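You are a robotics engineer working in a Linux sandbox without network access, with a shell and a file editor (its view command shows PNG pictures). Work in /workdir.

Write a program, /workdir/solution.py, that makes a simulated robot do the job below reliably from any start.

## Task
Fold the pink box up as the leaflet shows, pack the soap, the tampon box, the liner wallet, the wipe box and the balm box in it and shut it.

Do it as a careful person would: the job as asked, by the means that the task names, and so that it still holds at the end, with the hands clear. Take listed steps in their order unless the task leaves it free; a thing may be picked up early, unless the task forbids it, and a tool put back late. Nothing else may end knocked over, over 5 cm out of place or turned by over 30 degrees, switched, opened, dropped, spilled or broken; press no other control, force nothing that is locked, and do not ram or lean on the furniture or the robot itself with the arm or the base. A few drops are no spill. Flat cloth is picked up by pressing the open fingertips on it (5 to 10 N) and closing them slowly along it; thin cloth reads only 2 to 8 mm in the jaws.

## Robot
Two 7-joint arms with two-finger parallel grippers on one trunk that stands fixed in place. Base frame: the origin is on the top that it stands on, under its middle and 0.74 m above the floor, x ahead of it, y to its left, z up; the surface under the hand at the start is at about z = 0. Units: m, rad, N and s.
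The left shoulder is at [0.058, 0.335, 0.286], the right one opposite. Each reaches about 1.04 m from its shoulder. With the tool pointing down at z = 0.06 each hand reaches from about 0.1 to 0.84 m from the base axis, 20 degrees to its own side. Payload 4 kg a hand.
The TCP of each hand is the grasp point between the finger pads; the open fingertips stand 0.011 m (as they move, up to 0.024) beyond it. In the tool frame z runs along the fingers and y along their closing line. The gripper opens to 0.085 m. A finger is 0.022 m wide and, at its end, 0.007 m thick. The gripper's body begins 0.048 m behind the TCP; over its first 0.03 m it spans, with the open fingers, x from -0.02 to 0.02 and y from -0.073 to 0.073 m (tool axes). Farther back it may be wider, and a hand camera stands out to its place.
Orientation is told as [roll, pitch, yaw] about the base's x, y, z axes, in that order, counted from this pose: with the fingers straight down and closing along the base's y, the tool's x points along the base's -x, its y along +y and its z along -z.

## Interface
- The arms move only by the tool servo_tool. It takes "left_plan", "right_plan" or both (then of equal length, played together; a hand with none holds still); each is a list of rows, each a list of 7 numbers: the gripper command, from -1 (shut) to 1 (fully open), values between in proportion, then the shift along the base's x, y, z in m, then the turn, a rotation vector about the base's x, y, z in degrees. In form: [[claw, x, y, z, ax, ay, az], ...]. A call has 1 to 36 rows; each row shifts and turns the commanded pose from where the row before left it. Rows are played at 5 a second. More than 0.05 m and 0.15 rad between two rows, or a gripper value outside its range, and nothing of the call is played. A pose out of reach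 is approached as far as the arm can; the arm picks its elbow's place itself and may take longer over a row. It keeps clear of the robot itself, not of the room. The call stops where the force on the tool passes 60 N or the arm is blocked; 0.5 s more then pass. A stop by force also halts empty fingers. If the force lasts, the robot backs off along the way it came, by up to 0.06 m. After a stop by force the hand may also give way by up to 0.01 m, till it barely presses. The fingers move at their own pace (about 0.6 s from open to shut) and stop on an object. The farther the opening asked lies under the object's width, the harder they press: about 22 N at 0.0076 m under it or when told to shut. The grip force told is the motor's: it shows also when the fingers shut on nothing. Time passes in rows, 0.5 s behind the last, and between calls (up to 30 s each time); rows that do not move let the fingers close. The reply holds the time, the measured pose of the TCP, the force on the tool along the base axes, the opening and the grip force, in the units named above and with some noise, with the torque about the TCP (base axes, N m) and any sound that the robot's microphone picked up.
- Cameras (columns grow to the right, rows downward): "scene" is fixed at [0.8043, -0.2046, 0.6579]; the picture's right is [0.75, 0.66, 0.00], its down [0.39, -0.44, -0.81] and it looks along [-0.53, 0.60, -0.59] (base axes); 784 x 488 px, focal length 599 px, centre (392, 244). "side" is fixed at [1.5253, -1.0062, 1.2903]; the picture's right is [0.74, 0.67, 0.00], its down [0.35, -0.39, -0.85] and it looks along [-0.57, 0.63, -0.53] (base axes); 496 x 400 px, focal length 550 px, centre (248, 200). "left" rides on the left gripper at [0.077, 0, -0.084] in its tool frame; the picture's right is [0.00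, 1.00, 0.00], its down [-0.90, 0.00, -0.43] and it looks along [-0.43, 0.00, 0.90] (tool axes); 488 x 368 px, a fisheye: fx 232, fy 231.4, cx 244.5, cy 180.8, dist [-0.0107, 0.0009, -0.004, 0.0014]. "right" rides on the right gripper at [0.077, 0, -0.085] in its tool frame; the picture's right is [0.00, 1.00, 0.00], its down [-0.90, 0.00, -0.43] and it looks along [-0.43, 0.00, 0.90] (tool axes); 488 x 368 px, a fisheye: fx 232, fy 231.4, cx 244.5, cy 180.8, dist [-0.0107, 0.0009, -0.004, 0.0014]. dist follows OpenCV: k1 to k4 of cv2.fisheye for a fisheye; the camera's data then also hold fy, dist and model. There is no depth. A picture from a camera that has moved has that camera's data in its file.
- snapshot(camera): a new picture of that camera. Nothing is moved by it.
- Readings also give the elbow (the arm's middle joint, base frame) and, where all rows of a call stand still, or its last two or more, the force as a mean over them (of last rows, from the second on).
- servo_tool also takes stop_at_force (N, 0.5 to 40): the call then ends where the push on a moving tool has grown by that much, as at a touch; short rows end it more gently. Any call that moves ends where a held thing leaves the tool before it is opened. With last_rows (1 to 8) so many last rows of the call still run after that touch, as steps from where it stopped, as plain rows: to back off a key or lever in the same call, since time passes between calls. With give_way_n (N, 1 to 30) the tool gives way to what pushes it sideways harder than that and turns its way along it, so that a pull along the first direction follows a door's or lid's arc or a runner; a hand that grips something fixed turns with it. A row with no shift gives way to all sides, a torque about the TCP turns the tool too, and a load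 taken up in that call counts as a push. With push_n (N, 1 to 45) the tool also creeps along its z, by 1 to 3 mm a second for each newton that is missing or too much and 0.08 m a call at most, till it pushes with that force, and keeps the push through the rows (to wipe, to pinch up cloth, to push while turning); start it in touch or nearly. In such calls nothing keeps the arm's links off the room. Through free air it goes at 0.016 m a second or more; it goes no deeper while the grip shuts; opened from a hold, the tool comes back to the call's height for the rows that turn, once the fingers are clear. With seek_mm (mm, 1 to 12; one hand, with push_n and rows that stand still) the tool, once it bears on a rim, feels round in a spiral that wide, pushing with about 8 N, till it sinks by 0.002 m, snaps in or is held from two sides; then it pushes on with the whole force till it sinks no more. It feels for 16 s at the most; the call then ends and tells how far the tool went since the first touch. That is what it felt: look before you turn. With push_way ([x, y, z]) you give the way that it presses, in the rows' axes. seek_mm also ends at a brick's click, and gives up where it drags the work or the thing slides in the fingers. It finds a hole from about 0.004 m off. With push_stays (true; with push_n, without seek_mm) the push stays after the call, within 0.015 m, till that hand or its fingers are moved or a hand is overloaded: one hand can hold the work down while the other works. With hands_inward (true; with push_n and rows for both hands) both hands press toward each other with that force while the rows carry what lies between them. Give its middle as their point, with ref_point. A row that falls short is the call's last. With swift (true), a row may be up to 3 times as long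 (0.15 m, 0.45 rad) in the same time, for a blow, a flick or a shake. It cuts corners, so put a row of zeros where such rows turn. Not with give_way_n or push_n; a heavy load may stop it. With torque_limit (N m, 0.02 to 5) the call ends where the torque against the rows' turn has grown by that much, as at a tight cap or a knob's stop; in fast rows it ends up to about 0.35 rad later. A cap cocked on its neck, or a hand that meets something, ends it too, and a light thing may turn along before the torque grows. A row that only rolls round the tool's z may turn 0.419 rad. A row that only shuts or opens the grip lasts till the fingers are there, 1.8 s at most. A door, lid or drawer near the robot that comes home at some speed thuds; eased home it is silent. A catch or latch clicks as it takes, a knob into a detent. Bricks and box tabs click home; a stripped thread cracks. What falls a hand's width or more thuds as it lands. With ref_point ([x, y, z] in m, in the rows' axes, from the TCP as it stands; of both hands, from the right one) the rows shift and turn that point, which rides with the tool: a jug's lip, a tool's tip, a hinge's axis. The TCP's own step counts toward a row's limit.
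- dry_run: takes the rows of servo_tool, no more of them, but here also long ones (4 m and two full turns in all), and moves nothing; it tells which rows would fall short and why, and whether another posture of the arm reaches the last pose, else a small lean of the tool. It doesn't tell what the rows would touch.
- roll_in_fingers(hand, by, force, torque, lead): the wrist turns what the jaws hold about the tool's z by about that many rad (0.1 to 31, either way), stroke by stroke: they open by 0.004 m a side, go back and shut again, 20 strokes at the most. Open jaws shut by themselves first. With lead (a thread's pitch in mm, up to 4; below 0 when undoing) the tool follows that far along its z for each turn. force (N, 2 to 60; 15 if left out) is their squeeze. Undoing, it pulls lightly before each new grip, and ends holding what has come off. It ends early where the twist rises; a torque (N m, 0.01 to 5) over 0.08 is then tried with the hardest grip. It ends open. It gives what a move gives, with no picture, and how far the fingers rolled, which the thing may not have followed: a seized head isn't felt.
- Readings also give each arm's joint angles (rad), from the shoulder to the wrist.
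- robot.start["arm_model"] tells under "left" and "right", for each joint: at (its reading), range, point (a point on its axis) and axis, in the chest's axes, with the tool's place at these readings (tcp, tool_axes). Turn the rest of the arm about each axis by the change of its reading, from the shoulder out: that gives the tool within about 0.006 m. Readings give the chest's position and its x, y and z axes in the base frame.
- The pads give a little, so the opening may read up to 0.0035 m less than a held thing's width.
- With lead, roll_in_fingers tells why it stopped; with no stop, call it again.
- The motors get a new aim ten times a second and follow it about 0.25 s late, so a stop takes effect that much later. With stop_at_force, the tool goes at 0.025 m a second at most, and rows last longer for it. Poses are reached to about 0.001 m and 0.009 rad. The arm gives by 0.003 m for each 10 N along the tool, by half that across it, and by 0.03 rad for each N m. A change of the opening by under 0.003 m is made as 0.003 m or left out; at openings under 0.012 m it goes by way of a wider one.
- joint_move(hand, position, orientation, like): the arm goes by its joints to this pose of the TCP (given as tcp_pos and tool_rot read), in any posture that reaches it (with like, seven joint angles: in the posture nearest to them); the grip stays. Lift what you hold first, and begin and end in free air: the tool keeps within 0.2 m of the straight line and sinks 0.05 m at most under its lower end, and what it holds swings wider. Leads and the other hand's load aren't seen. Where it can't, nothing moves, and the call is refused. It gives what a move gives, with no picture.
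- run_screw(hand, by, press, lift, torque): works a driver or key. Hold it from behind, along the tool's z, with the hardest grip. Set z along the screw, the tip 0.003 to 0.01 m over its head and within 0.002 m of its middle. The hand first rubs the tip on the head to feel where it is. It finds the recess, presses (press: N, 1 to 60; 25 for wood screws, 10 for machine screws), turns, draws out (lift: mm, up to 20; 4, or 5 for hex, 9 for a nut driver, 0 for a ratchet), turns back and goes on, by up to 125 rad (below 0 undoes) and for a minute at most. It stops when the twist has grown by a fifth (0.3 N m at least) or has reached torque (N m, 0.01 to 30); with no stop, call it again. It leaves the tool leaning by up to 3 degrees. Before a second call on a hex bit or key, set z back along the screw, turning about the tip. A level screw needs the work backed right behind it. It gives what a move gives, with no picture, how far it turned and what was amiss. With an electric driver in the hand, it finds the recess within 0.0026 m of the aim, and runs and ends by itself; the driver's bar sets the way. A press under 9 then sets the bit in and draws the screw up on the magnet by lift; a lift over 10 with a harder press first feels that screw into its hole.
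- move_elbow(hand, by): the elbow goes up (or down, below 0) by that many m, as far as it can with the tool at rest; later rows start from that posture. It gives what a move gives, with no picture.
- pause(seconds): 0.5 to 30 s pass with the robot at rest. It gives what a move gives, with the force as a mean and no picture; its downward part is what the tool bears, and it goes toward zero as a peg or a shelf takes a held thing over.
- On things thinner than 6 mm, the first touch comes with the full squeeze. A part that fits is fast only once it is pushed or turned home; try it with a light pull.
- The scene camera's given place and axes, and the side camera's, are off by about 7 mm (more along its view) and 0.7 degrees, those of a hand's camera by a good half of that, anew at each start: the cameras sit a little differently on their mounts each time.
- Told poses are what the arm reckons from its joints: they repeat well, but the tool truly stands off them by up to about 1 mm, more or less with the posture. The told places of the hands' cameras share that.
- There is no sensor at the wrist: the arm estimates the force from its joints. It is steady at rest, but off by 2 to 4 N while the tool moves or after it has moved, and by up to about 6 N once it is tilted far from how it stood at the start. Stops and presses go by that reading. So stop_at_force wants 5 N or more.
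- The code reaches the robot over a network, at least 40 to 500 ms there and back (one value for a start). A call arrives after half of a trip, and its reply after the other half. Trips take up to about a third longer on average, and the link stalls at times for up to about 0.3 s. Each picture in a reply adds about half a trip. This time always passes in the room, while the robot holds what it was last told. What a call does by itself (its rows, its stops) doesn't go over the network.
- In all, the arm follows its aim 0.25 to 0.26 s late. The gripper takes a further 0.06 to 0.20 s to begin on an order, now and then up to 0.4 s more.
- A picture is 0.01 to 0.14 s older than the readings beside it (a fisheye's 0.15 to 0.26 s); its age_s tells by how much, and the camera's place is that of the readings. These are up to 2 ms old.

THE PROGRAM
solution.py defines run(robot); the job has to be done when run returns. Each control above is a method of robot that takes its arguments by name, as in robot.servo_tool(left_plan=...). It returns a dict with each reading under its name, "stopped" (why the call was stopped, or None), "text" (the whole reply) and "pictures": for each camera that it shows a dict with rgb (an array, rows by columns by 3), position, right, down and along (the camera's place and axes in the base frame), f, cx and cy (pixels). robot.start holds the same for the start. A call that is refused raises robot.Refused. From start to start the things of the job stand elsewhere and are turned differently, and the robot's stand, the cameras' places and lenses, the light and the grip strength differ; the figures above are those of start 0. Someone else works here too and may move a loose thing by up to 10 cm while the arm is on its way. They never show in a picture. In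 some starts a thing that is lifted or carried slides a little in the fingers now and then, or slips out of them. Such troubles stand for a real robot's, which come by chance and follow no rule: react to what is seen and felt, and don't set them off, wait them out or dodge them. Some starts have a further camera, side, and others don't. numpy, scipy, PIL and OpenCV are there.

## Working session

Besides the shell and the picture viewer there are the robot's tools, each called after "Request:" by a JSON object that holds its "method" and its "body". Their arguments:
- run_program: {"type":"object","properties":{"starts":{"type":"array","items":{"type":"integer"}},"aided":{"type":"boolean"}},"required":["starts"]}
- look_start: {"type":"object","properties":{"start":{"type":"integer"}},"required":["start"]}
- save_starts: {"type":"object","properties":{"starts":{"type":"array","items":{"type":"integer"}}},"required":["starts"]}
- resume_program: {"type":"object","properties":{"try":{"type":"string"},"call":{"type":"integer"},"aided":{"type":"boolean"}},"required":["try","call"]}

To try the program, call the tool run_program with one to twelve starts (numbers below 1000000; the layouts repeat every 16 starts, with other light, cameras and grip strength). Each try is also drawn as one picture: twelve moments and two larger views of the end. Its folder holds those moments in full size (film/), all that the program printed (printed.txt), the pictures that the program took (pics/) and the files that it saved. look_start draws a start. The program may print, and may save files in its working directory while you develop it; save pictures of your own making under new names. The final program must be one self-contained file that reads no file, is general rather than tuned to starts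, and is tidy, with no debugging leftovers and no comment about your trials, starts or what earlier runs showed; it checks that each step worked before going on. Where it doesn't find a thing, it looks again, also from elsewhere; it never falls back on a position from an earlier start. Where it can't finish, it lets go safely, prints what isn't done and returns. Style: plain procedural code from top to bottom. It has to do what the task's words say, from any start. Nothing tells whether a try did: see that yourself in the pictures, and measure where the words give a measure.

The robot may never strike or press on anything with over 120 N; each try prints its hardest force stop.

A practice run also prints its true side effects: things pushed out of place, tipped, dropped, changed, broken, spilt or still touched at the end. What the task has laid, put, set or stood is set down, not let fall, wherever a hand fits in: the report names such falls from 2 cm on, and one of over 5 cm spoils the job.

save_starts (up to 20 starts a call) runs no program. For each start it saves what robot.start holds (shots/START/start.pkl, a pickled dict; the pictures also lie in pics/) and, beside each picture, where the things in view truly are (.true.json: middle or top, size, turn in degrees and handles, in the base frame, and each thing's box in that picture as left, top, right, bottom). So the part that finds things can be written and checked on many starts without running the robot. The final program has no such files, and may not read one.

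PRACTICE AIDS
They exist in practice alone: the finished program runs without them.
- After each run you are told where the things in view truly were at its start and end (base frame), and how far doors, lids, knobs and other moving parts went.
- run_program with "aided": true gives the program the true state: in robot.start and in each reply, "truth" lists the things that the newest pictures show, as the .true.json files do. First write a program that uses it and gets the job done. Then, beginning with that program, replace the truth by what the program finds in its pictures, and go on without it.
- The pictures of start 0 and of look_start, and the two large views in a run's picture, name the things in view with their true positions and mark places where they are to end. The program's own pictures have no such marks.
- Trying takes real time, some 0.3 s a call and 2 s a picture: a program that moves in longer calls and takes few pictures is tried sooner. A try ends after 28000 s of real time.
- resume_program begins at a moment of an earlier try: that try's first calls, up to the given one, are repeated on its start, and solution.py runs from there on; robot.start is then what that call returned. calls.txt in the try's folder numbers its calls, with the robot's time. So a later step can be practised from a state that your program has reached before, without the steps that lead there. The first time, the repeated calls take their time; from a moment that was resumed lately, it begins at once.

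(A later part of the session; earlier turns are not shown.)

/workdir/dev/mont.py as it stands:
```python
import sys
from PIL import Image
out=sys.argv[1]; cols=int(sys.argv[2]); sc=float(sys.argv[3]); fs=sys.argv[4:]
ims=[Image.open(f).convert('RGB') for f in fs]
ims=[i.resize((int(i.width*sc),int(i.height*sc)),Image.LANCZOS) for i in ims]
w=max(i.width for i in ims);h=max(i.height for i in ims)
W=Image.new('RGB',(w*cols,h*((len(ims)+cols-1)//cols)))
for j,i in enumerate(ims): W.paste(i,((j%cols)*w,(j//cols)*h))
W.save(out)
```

View /workdir/runs/046_start1009/film.png

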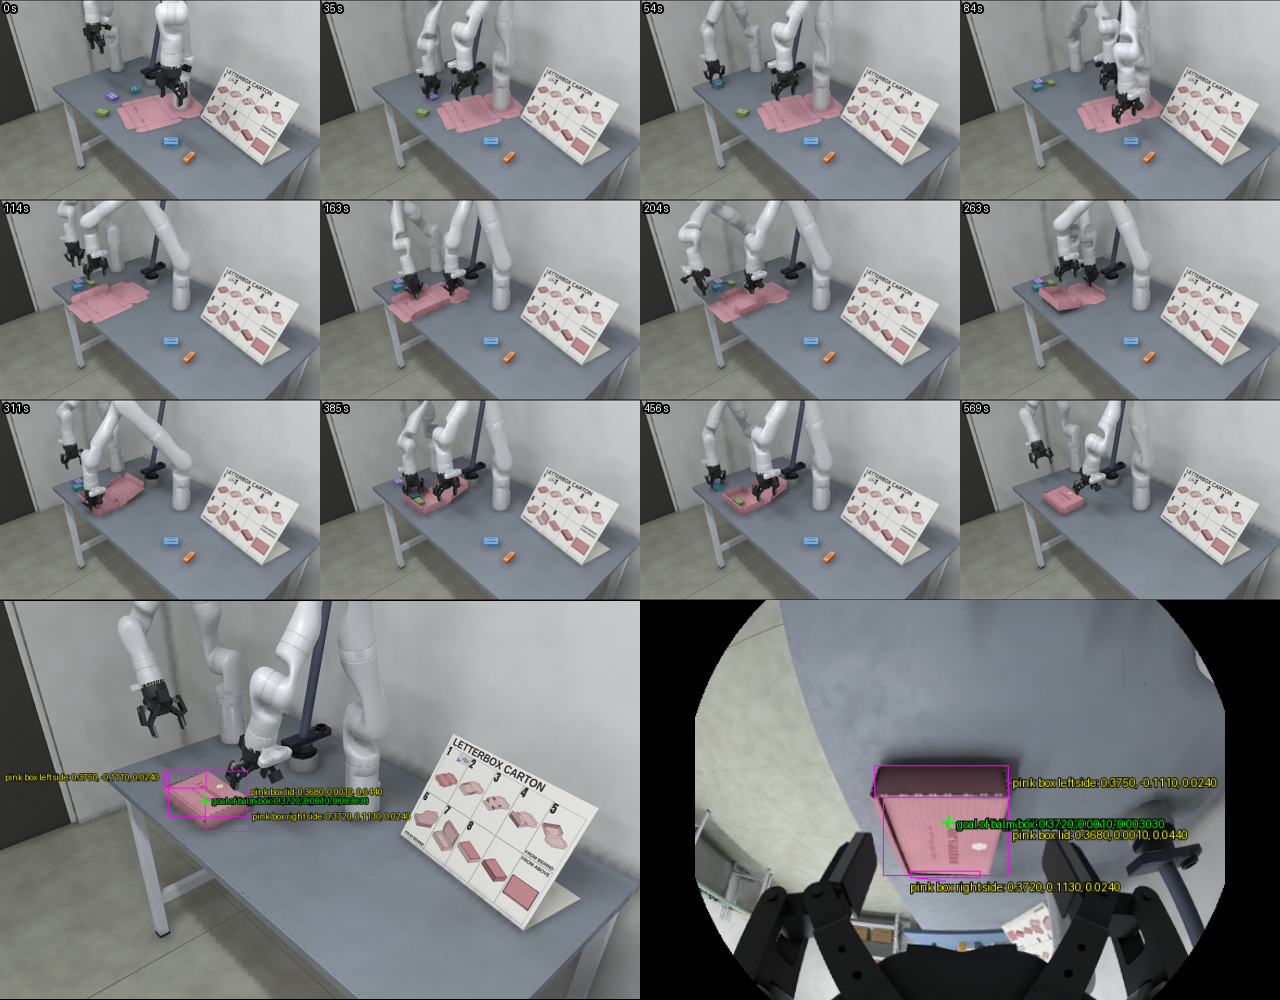

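```bash
cd /workdir && python3 dev/mont.py /tmp/ends.png 4 0.62 $(for d in runs/046_*; do ls $d/pics/*_right.png | tail -1; done); ls runs/046_start1009/pics/*.png | sed 's/.*\///; s/.png//' | tail -42 | tr '\n' ' '; awk '$2>330 && $2<480 {printf "%s:%s%s ", $1, $2, substr($4,1,2)}' runs/046_start1009/calls.txt; python3 dev/mont.py /tmp/m.png 6 0.5 $(ls runs/046_start1009/pics/*.png | tail -34 | head -24)
```

```text
098_left 106_left 111_left 115_right 120_right 122_left 126_left 128_right 136_right 138_right 145_right 147_right 149_right 157_right 159_right 161_right 163_right 165_right 171_right 173_right 175_right 177_right 179_right 187_left 189_right 191_right 194_right 196_right 198_right 200_right 202_right 210_right 212_right 220_right 222_left 229_left 232_left 239_left 241_left 242_right 249_left 250_right 105:330.6se 106:332.9se 107:333.2sn 108:337.6se 109:337.9sn 110:340.6se 111:342.6se 112:343.9se 113:345.9se 114:347.4se 115:347.8sn 116:350.2se 117:350.6sn 118:354.6se 119:355.0sn 120:357.7se 121:359.6se 122:360.9se 123:362.6se 124:364.6se 125:366.9se 126:367.3sn 127:369.7se 128:370.0sn 129:374.5se 130:374.8sn 131:377.2se 132:377.6sn 133:379.5se 134:379.9sn 135:385.2se 136:386.6se 137:388.1se 138:390.6se 139:390.9sn 140:394.1se 141:394.4sn 142:398.8se 143:399.2sn 144:401.6se 145:402.0sn 146:404.6se 147:404.9sn 148:410.1se 149:411.5se 150:412.8se 151:415.1se 152:416.6se 153:420.9se 154:421.2sn 155:426.9se 156:427.3sn 157:430.3se 158:430.7sn 159:432.6se 160:433.0sn 161:439.1se 162:439.4sn 163:441.6se 164:442.0sn 165:443.8se 166:444.1sn 167:451.2se 168:451.5sn 169:454.2se 170:456.3se 171:457.6se 172:460.4se 173:463.2se 174:465.5se 175:465.9sn 176:470.0se 177:470.4sn 178:472.8se 179:474.3se 180:475.6se 181:478.6se 
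```

View /tmp/ends.png

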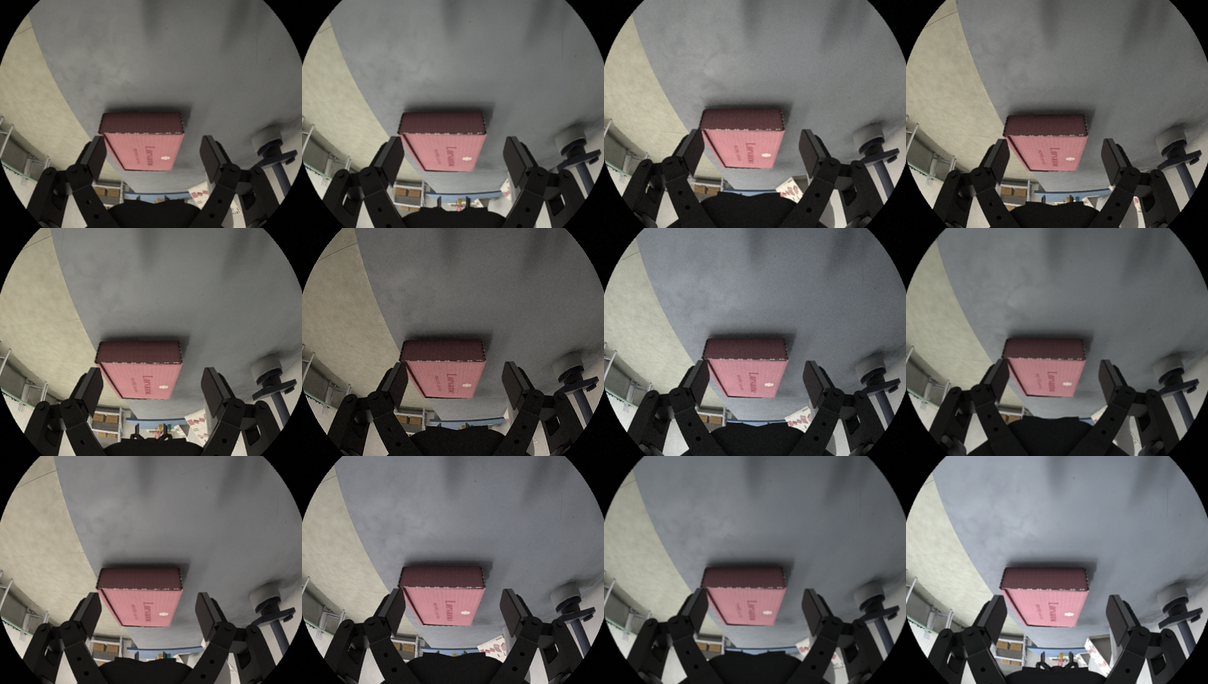

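View /tmp/m.png

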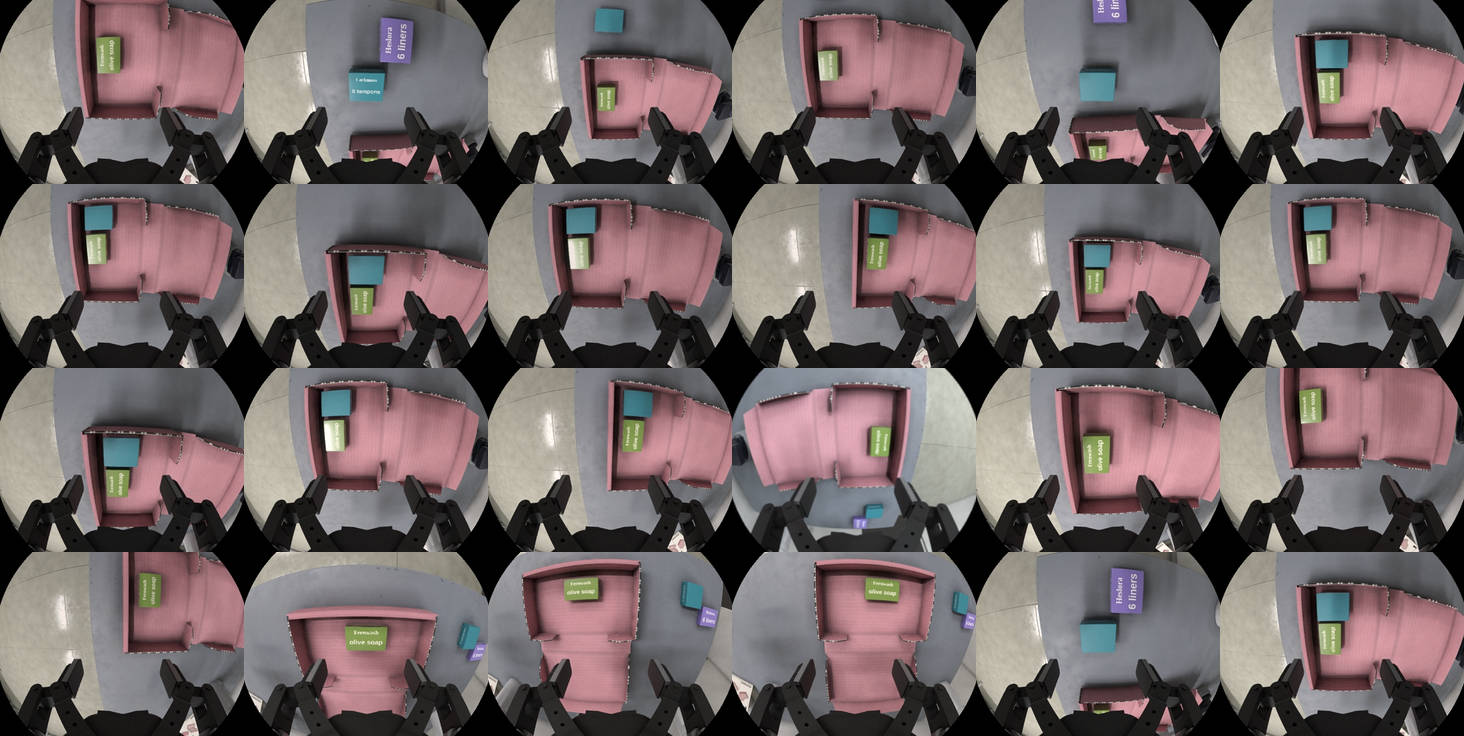

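```bash
cd /workdir && cmp solution.py keep/v046.py && wc -l src/*.py && cat src/e_main.py && ls | head -50
```

```text
  327 src/a_base.py
  329 src/b_vision.py
  373 src/c_things.py
  527 src/d_carton.py
   44 src/e_main.py
 1600 total
# ----------------------------------------------------------------- the job

STEPS = [("finding the box and the things", find_everything),
         ("clearing the work area", clear_work_area),
         ("folding the sides", fold_sides),
         ("folding the ears", fold_ears),
         ("folding the front wall", fold_front),
         ("folding the back wall and the flap", fold_back),
         ("folding the wings", fold_wings),
         ("packing the things", pack_things),
         ("shutting the lid", shut_lid)]


def wake_up(robot):
    start = robot.start
    state.clear()
    state.update(robot=robot, reply=start, heard="", queue=[], aim={}, pose={}, shoulder={})
    for hand in HANDS:
        shoulder = np.array(start["arm_model"][NAME[hand]]["point"][1])
        state["shoulder"][hand] = 1000 * (shoulder + start["chest position"])
        adopt_measured(hand, min(OPEN, gap(hand)))


def let_go():
    """Open the fingers where they are, and take the hands back and up."""
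    play()
    move_both(lambda h: [here(h, opening=min(OPEN, gap(h) + 20 * (gap(h) > 1)))] * 3)
    move_both(lambda h: drawn_back(here(h), 50 * (here(h)[2] < 60)), speed=100)
    rise(160)
    play()


def run(robot):
    wake_up(robot)
    for number, (_, step) in enumerate(STEPS):
        try:
            step()
        except Exception as trouble:
            let_go()
            print("Stopped: %s." % trouble)
            print("Not done: %s." % ", ".join(title for title, _ in STEPS[number:]))
            return
    let_go()
    print("The box is folded, packed and shut.")
dev
keep
pics
runs
shots
solution.py
src
start0
state.txt
```

```bash
cd /workdir && cat src/c_things.py
```

```text
# ----------------------------------------------------------------- looking

def survey():
    """Pictures of the whole table from both hands, from three sides."""
    views = []
    rise(130)
    for left, right in (((340, 520, 250, 90), (330, 130, 250, 90)),
                        ((340, 480, 250, 0), (290, 150, 190, 0)),
                        ((340, 370, 190, -90), (330, -50, 250, -90))):
        move(LEFT, left + (0, 0, OPEN), right + (0, 0, OPEN))
        views += [snapshot(hand) for hand in HANDS]
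    return views


def find_everything():
    """Find the flat carton and the things, and calibrate the hands' cameras on the carton."""
    views = [dict(state["robot"].start["pictures"][NAME[hand]], hand=hand) for hand in HANDS]
    for _ in range(3):
        views += survey()
        state["mount"] = {hand: np.zeros(6) for hand in HANDS}
        state["grey"] = {hand: table_grey([view for view in views if view["hand"] == hand])
                         for hand in HANDS}
        views = [segment(view) for view in views]
        blank = rough_place(views, {"name": "box"}, 3, range(-90, 270, 6))
        state["box"] = fit(views, blank, PLACE, calibrate=True)
        state["things"] = {name: find_thing(views, name) for name in SIZE}
        if state["box"]["match"] > 0.85 and all(state["things"].values()):
            return
        views = []
    raise RuntimeError("the flat box and the five things were not all found")


def rest_pose(hand):
    """Beside the box, out of the other hand's way."""
    x, y = place_of(state["box"])
    return np.array([max(x, 350), y + 260 * hand, 150, 90 * hand, 0, 0, here(hand)[6]])


def locate(view, folds):
    """Update the box's place and the angles of the named creases; False if it is not there."""
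    box = fit([view], state["box"], PLACE)
    for name in folds:
        box = best_of([view], box, [{}] + [{name: angle} for angle in range(0, 101, 10)])
    box = fit([view], box, {**PLACE, **dict.fromkeys(folds, 8)})
    if box["match"] > 0.85:
        state["box"] = box
    return box["match"] > 0.85


def look(hand, *folds, y=0):
    """Look at the box from above, and measure the angles of the named creases."""
    for attempt in range(3):
        rise(75)
        above = [pose(hand, (-10, y, 165 + 25 * attempt), heading, *(lean * toward(heading)), OPEN)
                 for heading in range(OUTWARD, FRONT, -10) for lean in range(0, 31, 3)]
        move(hand, first_in_reach(hand, above), rest_pose(-hand))
        view = picture(hand)
        if locate(view, folds):
            return [state["box"][name] for name in folds]
        views = [segment(view) for view in survey()] if attempt else [view]
        yaws = state["box"]["yaw"] + np.arange(-48, 49, 6)
        state["box"] = rough_place(views, state["box"], 10, yaws)
    raise RuntimeError("the box is not to be seen in the shape that it should have")


# -------------------------------------------------------------- the things

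# For each thing, its place in the box and the offset at which it comes down.
SLOT = {"soap": ((-8, -23), (0, 0)), "tampon box": ((-71, -16), (-5, 0)),
        "liner wallet": ((45, 31), (0, 7)), "wipe box": ((-30, 35), (-3, 7)),
        "balm box": ((63, -23), (5, 0))}

# Places beside the work area, where things are put out of the way.
SIDINGS = {RIGHT: [(365, -325), (410, -250), (315, -250), (315, -325), (410, -325)],
           LEFT: [(370, 480), (370, 400), (370, 570), (370, 320)]}
WORK_HALF_WIDTH = 205


def hand_for(thing):
    return LEFT if thing["y"] > max(150, state["box"]["y"]) else RIGHT


def footprint(thing):
    corners = dense([(-1, -1), (1, -1), (1, 1), (-1, 1)], 0.25) * thing["size"][:2] / 2
    return turned(corners, thing["yaw"]) + place_of(thing)


def clearance(points, name):
    """The least distance of the points from the other things and from the box's walls."""
    blocks = [(place_of(thing), thing["yaw"], thing["size"][:2])
              for thing in state["things"].values() if thing["name"] != name]
    if state["box"].get("front wall", 0) > 45:
        walls = [((0, -71), (226, 10))]
        walls += [((111.5 * s, 0), (3, 148)) for s in HANDS]
        walls += [((86 * s, 71), (51, 3)) for s in HANDS]
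        blocks += [(to_base(middle), frame_yaw(), size) for middle, size in walls]
    return min((abs(turned(points - middle, -yaw)) - np.divide(size, 2)).max(axis=1).min()
               for middle, yaw, size in blocks)


def finger_points(grip):
    """Points around the two fingers, seen from above."""
    points = [(x, s * (grip[6] / 2 + y)) for x in (-11, 0, 11) for y in (0, 5, 10, 15)
              for s in HANDS]
    return turned(points, grip[3]) + grip[:2]


def lies_flat(thing):
    return thing["size"] == SIZE[thing["name"]] and np.hypot(thing["pitch"], thing["roll"]) < 7


def grip_pose(thing, heading, lean, opening):
    """Jaws around a thing, with the wrist leaning along the heading."""
    height = thing["size"][2]
    z = thing["z"] - height / 2 + max(height - 14, 3 + HALF_FINGER * sin(abs(lean)))
    return np.r_[place_of(thing), z, heading, lean * toward(heading), min(OPEN, opening)]


def choose_grip(hand, thing):
    """The best heading and lean to take a thing with, and its width across the jaws.

    The jaws never close on its two broad faces, or it could not be laid flat.
    """
    grips = []
    for quarter in range(4):
        heading, across = wrap(thing["yaw"] + 90 * quarter), 1 - quarter % 2
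        width = thing["size"][across]
        awkward = (22 * (width != SIZE[thing["name"]][1]) + 150 * abs(thing_axes(thing)[2, across])
                   + abs(heading - here(hand)[3]) / 20)
        for lean in range(-42, 43, 3):
            grip = grip_pose(thing, heading, lean, width + 16)
            if width in SIZE[thing["name"]][:2] and not strain(hand, grip):
                cramped = max(0, 3 - clearance(finger_points(grip), thing["name"]))
                grips.append((awkward + abs(lean) + 10 * cramped, heading, lean, width))
    if not grips:
        raise RuntimeError("the %s is out of reach" % thing["name"])
    return min(grips)[1:]


def travel(hand, target):
    """Queue a straight move that is bent outward where it would pass close to the shoulder."""
    straight = np.linspace(here(hand), target, 7)[1:]
    bent = [off_shoulder(hand, on_way) for on_way in straight]
    move(hand, target if np.allclose(bent, straight) else bent)


def search(name):
    """Look all over the table for a thing that is not where it was."""
    views = [segment(view) for view in survey()]
    thing = find_thing(views, name)
    if not thing:
        raise RuntimeError("the %s was not found" % name)
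    state["things"][name] = thing
    move_both(rest_pose)


def approach(name):
    """Hover over a thing till it is seen to lie where it was expected; gives hand and grip."""
    for _ in range(6):
        thing = state["things"][name]
        hand = hand_for(thing)
        heading, lean, _ = choose_grip(hand, thing)
        hover = drawn_back(grip_pose(thing, heading, lean, OPEN), 85)
        rise(90)
        if np.linalg.norm(here(-hand)[:2] - hover[:2]) < 300:
            move(-hand, [370, thing["y"] - 320 * hand, 150, -90 * hand, 0, 0, OPEN])
        travel(hand, hover)
        views = [picture(hand)]
        seen = find_thing(views, name)
        if not seen or seen["match"] < 0.92 or not lies_flat(seen):
            for aside in (-55, 55):
                move(hand, hover + np.r_[turned((-80, aside), heading), 50, 0, 0, 0, 0])
                views.append(picture(hand))
            seen = find_thing(views, name, may_lean=True)
        if not seen or seen["match"] < 0.5:
            search(name)
            continue
        state["things"][name] = seen
        grip = choose_grip(hand, seen)
        if np.linalg.norm(place_of(seen) - place_of(thing)) < 12 and abs(grip[0] - heading) < 20:
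            return hand, grip
    raise RuntimeError("the %s could not be made out" % name)


def holds(hand, width):
    return abs(gap(hand) - width + 1) < 4.5


def pick_up(hand, name, heading, lean, width):
    """Take a thing and lift it just over the others; False if it is not in the jaws."""
    around = grip_pose(state["things"][name], heading, lean, width + 16)
    around[6] += 2 * np.clip(clearance(finger_points(around), name) + 5, -4, 0)
    move(hand, around + 55 * UP)
    move(hand, around, speed=90)
    if play():
        move(hand, [here(hand, opening=width - 10)] * 3)
        play()
        if holds(hand, width):
            move(hand, here(hand) + 33 * UP, speed=120)
            return play(carrying=True) and holds(hand, width)
    move(hand, [here(hand, opening=around[6])] * 3)
    play()
    return False


def put_down(hand, width, target, beside):
    """Lower the held thing beside the target, slide it there and let go."""
    move(hand, [beside + 2 * UP, target], speed=80)
    arrived = play(carrying=True) and holds(hand, width)
    move(hand, [here(hand, opening=width + 5)] * 3)
    move(hand, here(hand, z=90))
    return arrived


def over_walls(hand, target):
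    """Queue the carrying of a thing to above the target: low, and higher only at the box."""
    path = np.linspace(here(hand), target, 21)
    high = np.all(abs(to_box(path[:, :2]) - (0, 90)) < (205, 255), axis=1)
    high &= state["box"].get("front wall", 0) > 45
    tallest = max(thing["size"][2] for thing in state["things"].values())
    path[:, 2] = target[2] + np.where(high, 68, tallest + 7)
    steps = np.flatnonzero(high[1:] != high[:-1])
    for index in sorted({0, *steps, *(steps + 1), 20}):
        travel(hand, path[index])


def carry(hand, name, grip, target, offset=(0, 0)):
    """Take a thing and set it down at a pose; if that fails, find out where it is."""
    width = grip[2]
    home = grip_pose(state["things"][name], *grip[:2], target[6])
    beside = target + np.r_[offset, 0, 0, 0, 0, 0]
    if pick_up(hand, name, *grip):
        over_walls(hand, beside)
        if play(carrying=True) and holds(hand, width):
            if put_down(hand, width, target, beside):
                return True
        elif holds(hand, width):
            over_walls(hand, home)
            put_down(hand, width, home, home)
    elif holds(hand, width):
        put_down(hand, width, home, home)
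    move(hand, [here(hand, z=90), here(hand, z=170, opening=OPEN)])
    seen = find_thing([picture(hand)], name)
    if seen and seen["match"] > 0.6:
        state["things"][name] = seen
    else:
        search(name)
    return False


def set_aside(hand, name, grip):
    """Lay a thing flat on a free place beside the work area, where it is easy to take."""
    thing, (heading, lean, width) = state["things"][name], grip
    up = thing_axes(thing)[:, 2]
    a, b, c = SIZE[name]
    tilt = bearing((up[2], up[:2] @ toward(heading))) + 90 * (thing["size"][2] != c)
    righted = lean - np.clip(lean - tilt, -50, max(lean, 20))
    z = (((a + b - width) * abs(sin(tilt - righted)) + c * abs(cos(tilt - righted))) / 2
         + (grip_pose(thing, *grip)[2] - thing["z"]) * cos(righted))
    options = []
    for rank, place in enumerate(SIDINGS[hand]):
        for quarters in range(3):
            facing = 90 * hand * (1 - quarters)
            moved = level_thing(name, place, facing + 90 * (width == a))
            target = grip_pose(moved, facing, lean - righted, width + 16)
            if not strain(hand, target):
                retake = grip_pose(moved, moved["yaw"], 0, b + 16)
                room = clearance(np.vstack([footprint(moved), finger_points(target),
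                                            finger_points(retake)]), name)
                cost = rank + quarters / 4 + 20 * abs(cos(moved["yaw"])) - 10 * min(room, 6)
                options.append((cost, target, moved))
    if not options:
        raise RuntimeError("there is no place for the %s within reach" % name)
    _, target, moved = min(options, key=lambda option: option[0])
    target[2], target[6] = z, width - 10
    done = carry(hand, name, grip, target)
    if done:
        state["things"][name] = moved
    return done


def in_the_way():
    """The things that lie where the box is to be folded, or across the right hand's sidings."""
    return [thing for thing in state["things"].values()
            if footprint(thing)[:, 1].min() < WORK_HALF_WIDTH
            and np.linalg.norm(SIDINGS[RIGHT] - place_of(thing), axis=1).min() > 15]


def clear_work_area():
    for _ in range(12):
        if in_the_way():
            name = min(in_the_way(), key=lambda thing: thing["y"])["name"]
            hand, grip = approach(name)
            set_aside(hand, name, grip)
            continue
        rise(90)
        move(RIGHT, (320, -110, 220, -90, 0, 0, OPEN))
        view = picture(RIGHT)
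        for name in SIZE:
            seen = find_thing([view], name)
            if seen and seen["match"] > 0.75 and hand_for(seen) == RIGHT:
                state["things"][name] = seen
        if not in_the_way():
            return
    raise RuntimeError("the work area could not be cleared")


def is_packed(thing):
    """Whether a thing lies flat on the box's floor, in its own place."""
    miss = to_box(place_of(thing)) - SLOT[thing["name"]][0]
    return (lies_flat(thing) and thing["z"] < 24 and np.all(abs(miss) < 7)
            and abs(to_box(footprint(thing))[:, 0]).max() < 100
            and abs(wrap(thing["yaw"] - frame_yaw(), 180)) < 12)


def pack(hand, name, grip):
    """Put a thing in its place in the box; False unless it is then seen to lie there."""
    (slot, offset), (_, lean, width) = SLOT[name], grip
    packed = level_thing(name, to_base(slot), frame_yaw(), ground=3)
    target = grip_pose(packed, frame_yaw() - 90 + 90 * hand, lean, width - 10)
    if not carry(hand, name, grip, target, turned(offset, frame_yaw())):
        return False
    move(hand, pose(hand, (hand * slot[0] - 45, 0, 130), opening=OPEN))
    view = picture(hand)
    seen = locate(view, ()) and find_thing([view], name)
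    state["things"][name] = seen or packed
    return bool(seen) and seen["match"] > 0.78 and is_packed(seen)


def place_open_box():
    """Look at the open box, and draw it to its place if it stands elsewhere."""
    for _ in range(4):
        look(LEFT, "back wall", "flap", y=30)
        if box_is_at(X_PRESS):
            return
        centre_box()
    raise RuntimeError("the open box could not be drawn to its place")


def pack_things():
    """Pack the things in their order.

    One that has fallen in or against the box is laid aside first; then the box
    and the things in it are checked again.
    """
    state["box"].update({"floor": 0, "back wall": 14, "lid": 3})
    place_open_box()
    waiting = list(SIZE)
    for _ in range(40):
        rise(90)
        move_both(rest_pose)
        if not waiting:
            return
        name = waiting[0]
        hand, grip = approach(name)
        thing = state["things"][name]
        if is_packed(thing):
            waiting.remove(name)
        elif np.all(abs(to_box(place_of(thing))) < (165, 125)):
            if set_aside(hand, name, grip):
                place_open_box()
                waiting = list(SIZE)
            else:
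                look(hand, y=30)
        elif not lies_flat(thing) or grip[2] != SIZE[name][1] or abs(grip[1]) > 15:
            set_aside(hand, name, grip)
        elif pack(hand, name, grip):
            waiting.remove(name)
        else:
            look(hand, y=30)
    raise RuntimeError("the things could not all be put in their places")
```

```bash
cd /workdir && cat src/b_vision.py && ls runs | tail -14
```

```text
# ------------------------------------------------------------------ shapes

def dense(corners, spacing):
    """Points along a polygon's outline, anticlockwise."""
    corners = np.array(corners, float)
    if cv2.contourArea(corners.astype(np.float32), True) < 0:
        corners = corners[::-1]
    return np.vstack([np.linspace(a, b, 1 + int(np.linalg.norm(b - a) / spacing), endpoint=False)
                      for a, b in zip(corners, np.roll(corners, -1, axis=0))])


def carton_panels():
    """For each panel: the one it hangs on, a point and the axis of its crease, its outline."""
    def whole(*half):
        return list(half) + [(-x, y) for x, y in half[::-1]]

    panels = {
        "floor": (None, (0, 74), (-1, 0), whole((111.5, -74), (111.5, 74))),
        "front wall": ("floor", (0, -74), (-1, 0), whole((113, -74), (113, -119))),
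        "wall top": ("front wall", (0, -119), (-1, 0), whole((108.5, -119), (108.5, -126))),
        "inner wall": ("wall top", (0, -126), (-1, 0),
                       whole((108.5, -126), (106.5, -169.5), (78, -169.5), (78, -172.5),
                             (44, -172.5), (44, -169.5))),
        "back wall": (None, (0, 74), (1, 0), whole((113, 74), (113, 119))),
        "lid": ("back wall", (0, 119), (1, 0), whole((107.1, 119), (107.1, 257))),
        "flap": ("lid", (0, 257), (1, 0), whole((104, 257), (98, 278), (90, 294.5))),
    }
    side = np.array([(111.5, -70.8), (156.8, -70.8), (156.8, 70.8), (111.5, 70.8)])
    front_ear = np.array([(114.3, -70.8), (155, -70.8), (155, -108), (145, -129.5),
                          (114.3, -129.5)])
    back_ear = np.array([(114.3, 70.8), (155, 70.8), (155, 101), (145, 122), (114.3, 124)])
    wing = np.array([(107.1, 124), (113, 125), (119, 127.5), (125, 133), (131, 140),
                     (137, 149), (144, 163), (144, 237), (107.1, 252)])
    for s in HANDS:
        panels["side", s] = ("floor", (111.5 * s, 0), (0, -s), side * (s, 1))
        panels["front ear", s] = (("side", s), (0, -70.8), (-1, 0), front_ear * (s, 1))
        panels["back ear", s] = (("side", s), (0, 70.8), (1, 0), back_ear * (s, 1))
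        panels["wing", s] = ("lid", (107.1 * s, 0), (0, -s), wing * (s, 1))
    return {name: (parent, np.r_[point, 0], np.r_[axis, 0],
                   np.pad(dense(outline, 6), ((0, 0), (0, 1))))
            for name, (parent, point, axis, outline) in panels.items()}


PANELS = carton_panels()


def carton_faces(box):
    """Both faces of each panel; `box` holds x, y, yaw and the angles of the creases."""
    frames = {None: (rotation(0, 0, box["yaw"]), np.array([box["x"], box["y"], 1.5]))}
    faces = []
    for name, (parent, point, axis, outline) in PANELS.items():
        turn, shift = frames[parent]
        folded = turn @ rotation(*(axis * box.get(name, 0.0)))
        frames[name] = folded, shift + (turn - folded) @ point
        middle = outline @ folded.T + frames[name][1]
        faces += [middle + 1.5 * folded[:, 2], middle[::-1] - 1.5 * folded[:, 2]]
    return faces


def thing_axes(thing):
    return rotation(0, 0, thing["yaw"]) @ rotation(thing["roll"], thing["pitch"], 0)


def thing_faces(thing):
    """The six faces of a thing; its size is told as it lies, and z is its middle's height."""
    top = np.pad(dense([(-1, -1), (1, -1), (1, 1), (-1, 1)], 0.15), ((0, 0), (0, 1)),
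                 constant_values=1)
    cube = [np.roll(face, k, axis=1) for face in (top, -top[::-1]) for k in range(3)]
    half_edges = (thing_axes(thing) * thing["size"] / 2).T
    return [face @ half_edges + (thing["x"], thing["y"], thing["z"]) for face in cube]


def level_thing(name, place, yaw, ground=0, size=None):
    size = size or SIZE[name]
    return {"name": name, "x": place[0], "y": place[1], "z": ground + size[2] / 2,
            "yaw": yaw, "pitch": 0, "roll": 0, "size": size}


def faces_of(body):
    return carton_faces(body) if body["name"] == "box" else thing_faces(body)


# ------------------------------------------------------------------ vision

def camera_frame(view, mount=None):
    """Place and axes of a view's camera, corrected for how it sits on its mount."""
    mount = state["mount"][view["hand"]] if mount is None else mount
    axes = np.column_stack([view["right"], view["down"], view["along"]])
    return 1000 * np.array(view["position"]) + axes @ mount[:3], axes @ rotation(*mount[3:])


def distorted(view, angle):
    return angle * np.polyval(np.r_[np.array(view["dist"])[::-1], 1], np.minimum(angle, 1.4) ** 2)


def project(view, points, mount=None):
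    place, axes = camera_frame(view, mount)
    ray = (points - place) @ axes
    radius = np.hypot(ray[:, 0], ray[:, 1]) + 1e-9
    scale = distorted(view, np.arctan2(radius, ray[:, 2])) / radius
    return ray[:, :2] * scale[:, None] * (view["f"], view["fy"]) + (view["cx"], view["cy"])


def sample(image, pixels, outside=0):
    return ndimage.map_coordinates(image, pixels.T[::-1], cval=outside,
                                   order=int(image.dtype == np.float32))


def table_grid(z, step):
    """Points over all of the table that matters, as an array of rows along x."""
    x, y = np.meshgrid(np.arange(-40, 660, step), np.arange(-440, 840, step))
    return np.dstack([x, y, np.full(x.shape, z)]).astype(float)


def log_colours(view):
    return np.log(cv2.GaussianBlur(view["rgb"].astype(np.float32), (0, 0), 0.7) + 4)


def table_grey(views):
    """The table's colour in a camera: the commonest one that is not pink."""
    points = table_grid(0, 10).reshape(-1, 3)
    points = points[(abs(points[:, 0] - 280) < 160) & (abs(points[:, 1] - 180) < 500)]
    seen = np.vstack([np.column_stack([sample(plane, project(view, points))
                                       for plane in cv2.split(log_colours(view))])
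                      for view in views])
    seen = seen[(seen[:, 1] > np.log(55)) & (seen[:, 0] - seen[:, 1] < 0.14)]
    green = np.median(seen[:, 1])
    return (np.median(seen - seen[:, 1:2], axis=0) + green).astype(np.float32)


def segment(view):
    """Add to a view a mask for each colour, and one of what the hands or glare hide."""
    colours = log_colours(view) - state["grey"][view["hand"]]
    tint = colours[..., 0] - colours[..., 1], colours[..., 2] - colours[..., 1]
    hue, saturation, light = bearing(tint), np.hypot(*tint), colours.max(axis=2)
    view["masks"] = {}
    for name, (middle, leeway, least) in COLOUR.items():
        mask = (abs(wrap(hue - middle)) < leeway) & (saturation > least) & (light > -1)
        if name != "box":
            mask = ndimage.binary_fill_holes(mask)
        mask = cv2.morphologyEx(mask.astype(np.uint8), cv2.MORPH_OPEN, np.ones((3, 3)))
        view["masks"][name] = cv2.morphologyEx(mask, cv2.MORPH_CLOSE, np.ones((5, 5))) > 0
    plain = ~np.any(list(view["masks"].values()), axis=0)
    dark = ndimage.binary_opening(plain & (light < -0.8), np.ones((7, 7)))
    view["glare"] = ndimage.binary_opening(plain & (light > 0.5), np.ones((3, 3)))
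    view["hidden"] = ndimage.binary_dilation(dark, iterations=4, border_value=1)
    return view


def snapshot(hand):
    settle()
    reply = state["robot"].snapshot(camera=NAME[hand])
    return dict(reply["pictures"][NAME[hand]], hand=hand)


def picture(hand):
    return segment(snapshot(hand))


def unseen(view, name):
    """Where a view cannot tell whether that body is there."""
    if name == "box":
        covers = np.any([view["masks"][thing] for thing in SIZE], axis=0)
    else:
        covers = view["glare"]
    return view["hidden"] | (cv2.dilate(covers.astype(np.uint8), np.ones((5, 5))) > 0)


def draw(view, faces, zoom=1):
    """The silhouette of the faces, and their outlines in pixels (None if turned away)."""
    pixels = np.split(project(view, np.vstack(faces)), np.cumsum([len(f) for f in faces])[:-1])
    outlines = [p if cv2.contourArea(p.astype(np.float32), True) < 0 else None for p in pixels]
    image = np.zeros(np.multiply(view["rgb"].shape[:2], zoom), np.uint8)
    for outline in outlines:
        if outline is not None:
            cv2.fillPoly(image, [np.round(outline * zoom * 8).astype(np.int32)], 1, shift=3)
    return image, outlines


def overlaps(views, bodies):
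    """For each guess at one body, how well its silhouette covers its colour (0 to 1)."""
    name = bodies[0]["name"]
    shapes = [faces_of(body) for body in bodies]
    both, either = np.zeros(len(bodies)), np.ones(len(bodies))
    for view in views:
        drawn = [draw(view, faces)[0] > 0 for faces in shapes]
        near = cv2.dilate(np.any(drawn, axis=0).astype(np.uint8), np.ones((31, 31))) > 0
        counts = near & ~unseen(view, name)
        mask = view["masks"][name] & counts
        both += [np.count_nonzero(image & mask) for image in drawn]
        either += [np.count_nonzero(image & counts | mask) for image in drawn]
    return both / either


def best_of(views, body, changes):
    """The body with that one of the changes which suits the views best."""
    bodies = [{**body, **change} for change in changes]
    return bodies[int(np.argmax(overlaps(views, bodies)))]


def edge_distance(view, name):
    """Signed distance from the edge of a colour, and its two slopes."""
    mask = view["masks"][name].astype(np.uint8)
    outside, inside = (cv2.distanceTransform(m, cv2.DIST_L2, cv2.DIST_MASK_PRECISE).clip(0, 999)
                       for m in (1 - mask, mask))
    distance = cv2.GaussianBlur(outside - inside + mask - np.float32(0.5), (0, 0), 1)
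    return [distance, *np.gradient(distance)[::-1]]


def match_edges(view, body, field, reach):
    """Pair the points of a body's silhouette with the seen edge.

    Gives their numbers, their outward normals and the pixels where they belong.
    """
    faces = faces_of(body)
    image, outlines = draw(view, faces, zoom=4)
    starts = np.cumsum([0] + [len(face) for face in faces])
    shown = [(start, outline) for start, outline in zip(starts, outlines) if outline is not None]
    numbers = np.concatenate([start + np.arange(len(outline)) for start, outline in shown])
    pixels = np.vstack([outline for _, outline in shown])
    along = np.vstack([np.roll(o, -1, axis=0) - np.roll(o, 1, axis=0) for _, o in shown])
    normals = along[:, ::-1] * (-1, 1) / (np.linalg.norm(along, axis=1)[:, None] + 1e-9)
    distance, *slope = (sample(plane, pixels, 999) for plane in field)
    slope = np.column_stack(slope)
    targets = pixels - distance[:, None] * slope
    blind = unseen(view, body["name"])
    good = (abs(distance) < reach) & (np.sum(slope * normals, axis=1) > 0.75)
    good &= ~sample(blind, pixels, 1) & ~sample(blind, targets, 1)
    for beyond in (0.45, 2, 4):
        good &= sample(image, 4 * (pixels + beyond * normals), 1) == 0
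    return numbers[good], normals[good], targets[good]


def fit(views, body, leeway, calibrate=False):
    """Adjust the entries of a body named in `leeway` till its outline lies on the seen one.

    With `calibrate`, the mounts of the two cameras are adjusted along with it.
    """
    keys = list(leeway)
    spread = np.r_[list(leeway.values()), 0.7, [4, 4, 4, 0.4, 0.4, 0.4] * 2 * calibrate]
    first = np.r_[[body[key] for key in keys], 0.0,
                  np.ravel([state["mount"][h] for h in HANDS if calibrate])]
    fields = [edge_distance(view, body["name"]) for view in views]

    def unpack(values):
        mounts = dict(zip(HANDS, values[-12:].reshape(2, 6))) if calibrate else state["mount"]
        return {**body, **dict(zip(keys, values))}, values[len(keys)], mounts

    def misses(values, pairs):
        guess, halo, mounts = unpack(values)
        points = np.vstack(faces_of(guess))
        return halo + np.concatenate([
            np.sum((project(view, points[numbers], mounts[view["hand"]]) - targets) * normals, 1)
            for view, (numbers, normals, targets) in zip(views, pairs)])

    values = first
    for reach in (24, 24, 16, 12, 8, 6, 4, 3, 3, 3):
        pairs = [match_edges(view, unpack(values)[0], field, reach)
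                 for view, field in zip(views, fields)]
        miss = misses(values, pairs)
        slopes = np.column_stack([(misses(values + 0.01 * step, pairs) - miss) / 0.01
                                  for step in np.diag(spread)])
        weighted = slopes.T / ((reach / 4) ** 2 + miss ** 2)
        values = values - spread * np.linalg.solve(weighted @ slopes + np.eye(len(spread)),
                                                   weighted @ miss + (values - first) / spread)
        state["mount"] = unpack(values)[2]
    body = unpack(values)[0]
    return {**body, "match": overlaps(views, [body])[0]}


def seen_from_above(views, name, grid):
    """For each grid point: 1 where the views show that colour, -1 where they show another."""
    points = grid.reshape(-1, 3)
    votes = np.array([sample(((2 * view["masks"][name] - 1) * ~unseen(view, name)).astype(np.int8),
                             project(view, points)) for view in views])
    mean = votes.sum(axis=0) / np.maximum(1, abs(votes).sum(axis=0))
    return mean.reshape(grid.shape[:2]).astype(np.float32)


def rough_place(views, body, z, yaws):
    """The body put where its footprint best covers its colour, anywhere on the table."""
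    step = 4
    grid = table_grid(z, step)
    evidence = seen_from_above(views, body["name"], grid)
    found = []
    for yaw in yaws:
        faces = faces_of({**body, "x": 0, "y": 0, "yaw": yaw})
        half = int(abs(np.vstack(faces)[:, :2]).max() / step) + 6
        footprint = np.zeros((2 * half + 1, 2 * half + 1), np.float32)
        for face in faces:
            cv2.fillPoly(footprint, [np.round(face[:, :2] / step + half).astype(np.int32)], 1)
        rim = cv2.dilate(footprint, np.ones((11, 11))) - cv2.dilate(footprint, np.ones((5, 5)))
        score = cv2.filter2D(evidence, -1, footprint / footprint.sum() - 0.7 * rim / rim.sum(),
                             borderType=cv2.BORDER_CONSTANT)
        x, y, _ = grid.reshape(-1, 3)[np.argmax(score)]
        found.append({**body, "x": x, "y": y, "yaw": yaw, "match": score.max()})
    return max(found, key=lambda guess: guess["match"])


PLACE = {"x": 20, "y": 20, "yaw": 10}


def find_thing(views, name, may_lean=False):
    """Where and how a thing lies, or None if the views do not show it."""
    grid = table_grid(15, 4)
    patches, count = ndimage.label(seen_from_above(views, name, grid) > 0)
    areas = 16 * np.bincount(patches.ravel(), minlength=count + 2)[1:]
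    areas[areas > 14000] = 0
    if areas.max() < 350:
        return None
    place = grid[patches == np.argmax(areas) + 1].mean(axis=0)[:2]
    ground = 3 * np.all(abs(to_box(place)) < (111, 80))
    a, b, c = SIZE[name]
    found = []
    for size in dict.fromkeys([(a, b, c), (a, c, b), (b, c, a)]):
        thing = best_of(views, level_thing(name, place, 0, ground, size),
                        [{"yaw": yaw} for yaw in range(0, 180, 10)])
        found += [fit(views, {**thing, "yaw": thing["yaw"] + turn}, PLACE) for turn in (0, 90)]
    best = max(found, key=lambda guess: guess["match"] + 0.08 * (guess["size"] == SIZE[name]))
    if not may_lean or best["match"] > 0.9:
        return best
    tilts = ((0, 0), (35, 0), (-35, 0), (0, 35), (0, -35))
    leaning = max((fit(views, {**flat, "z": 28, "pitch": pitch, "roll": roll},
                       {**PLACE, "z": 10, "pitch": 15, "roll": 15})
                   for flat in found[:2] for pitch, roll in tilts),
                  key=lambda guess: guess["match"])
    return leaning if leaning["match"] > best["match"] + 0.06 else best


045_start319
045_start426
046_start1000
046_start1001
046_start1002
046_start1003
046_start1004
046_start1005
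046_start1006
046_start1007
046_start1008
046_start1009
046_start1010
046_start1011
```

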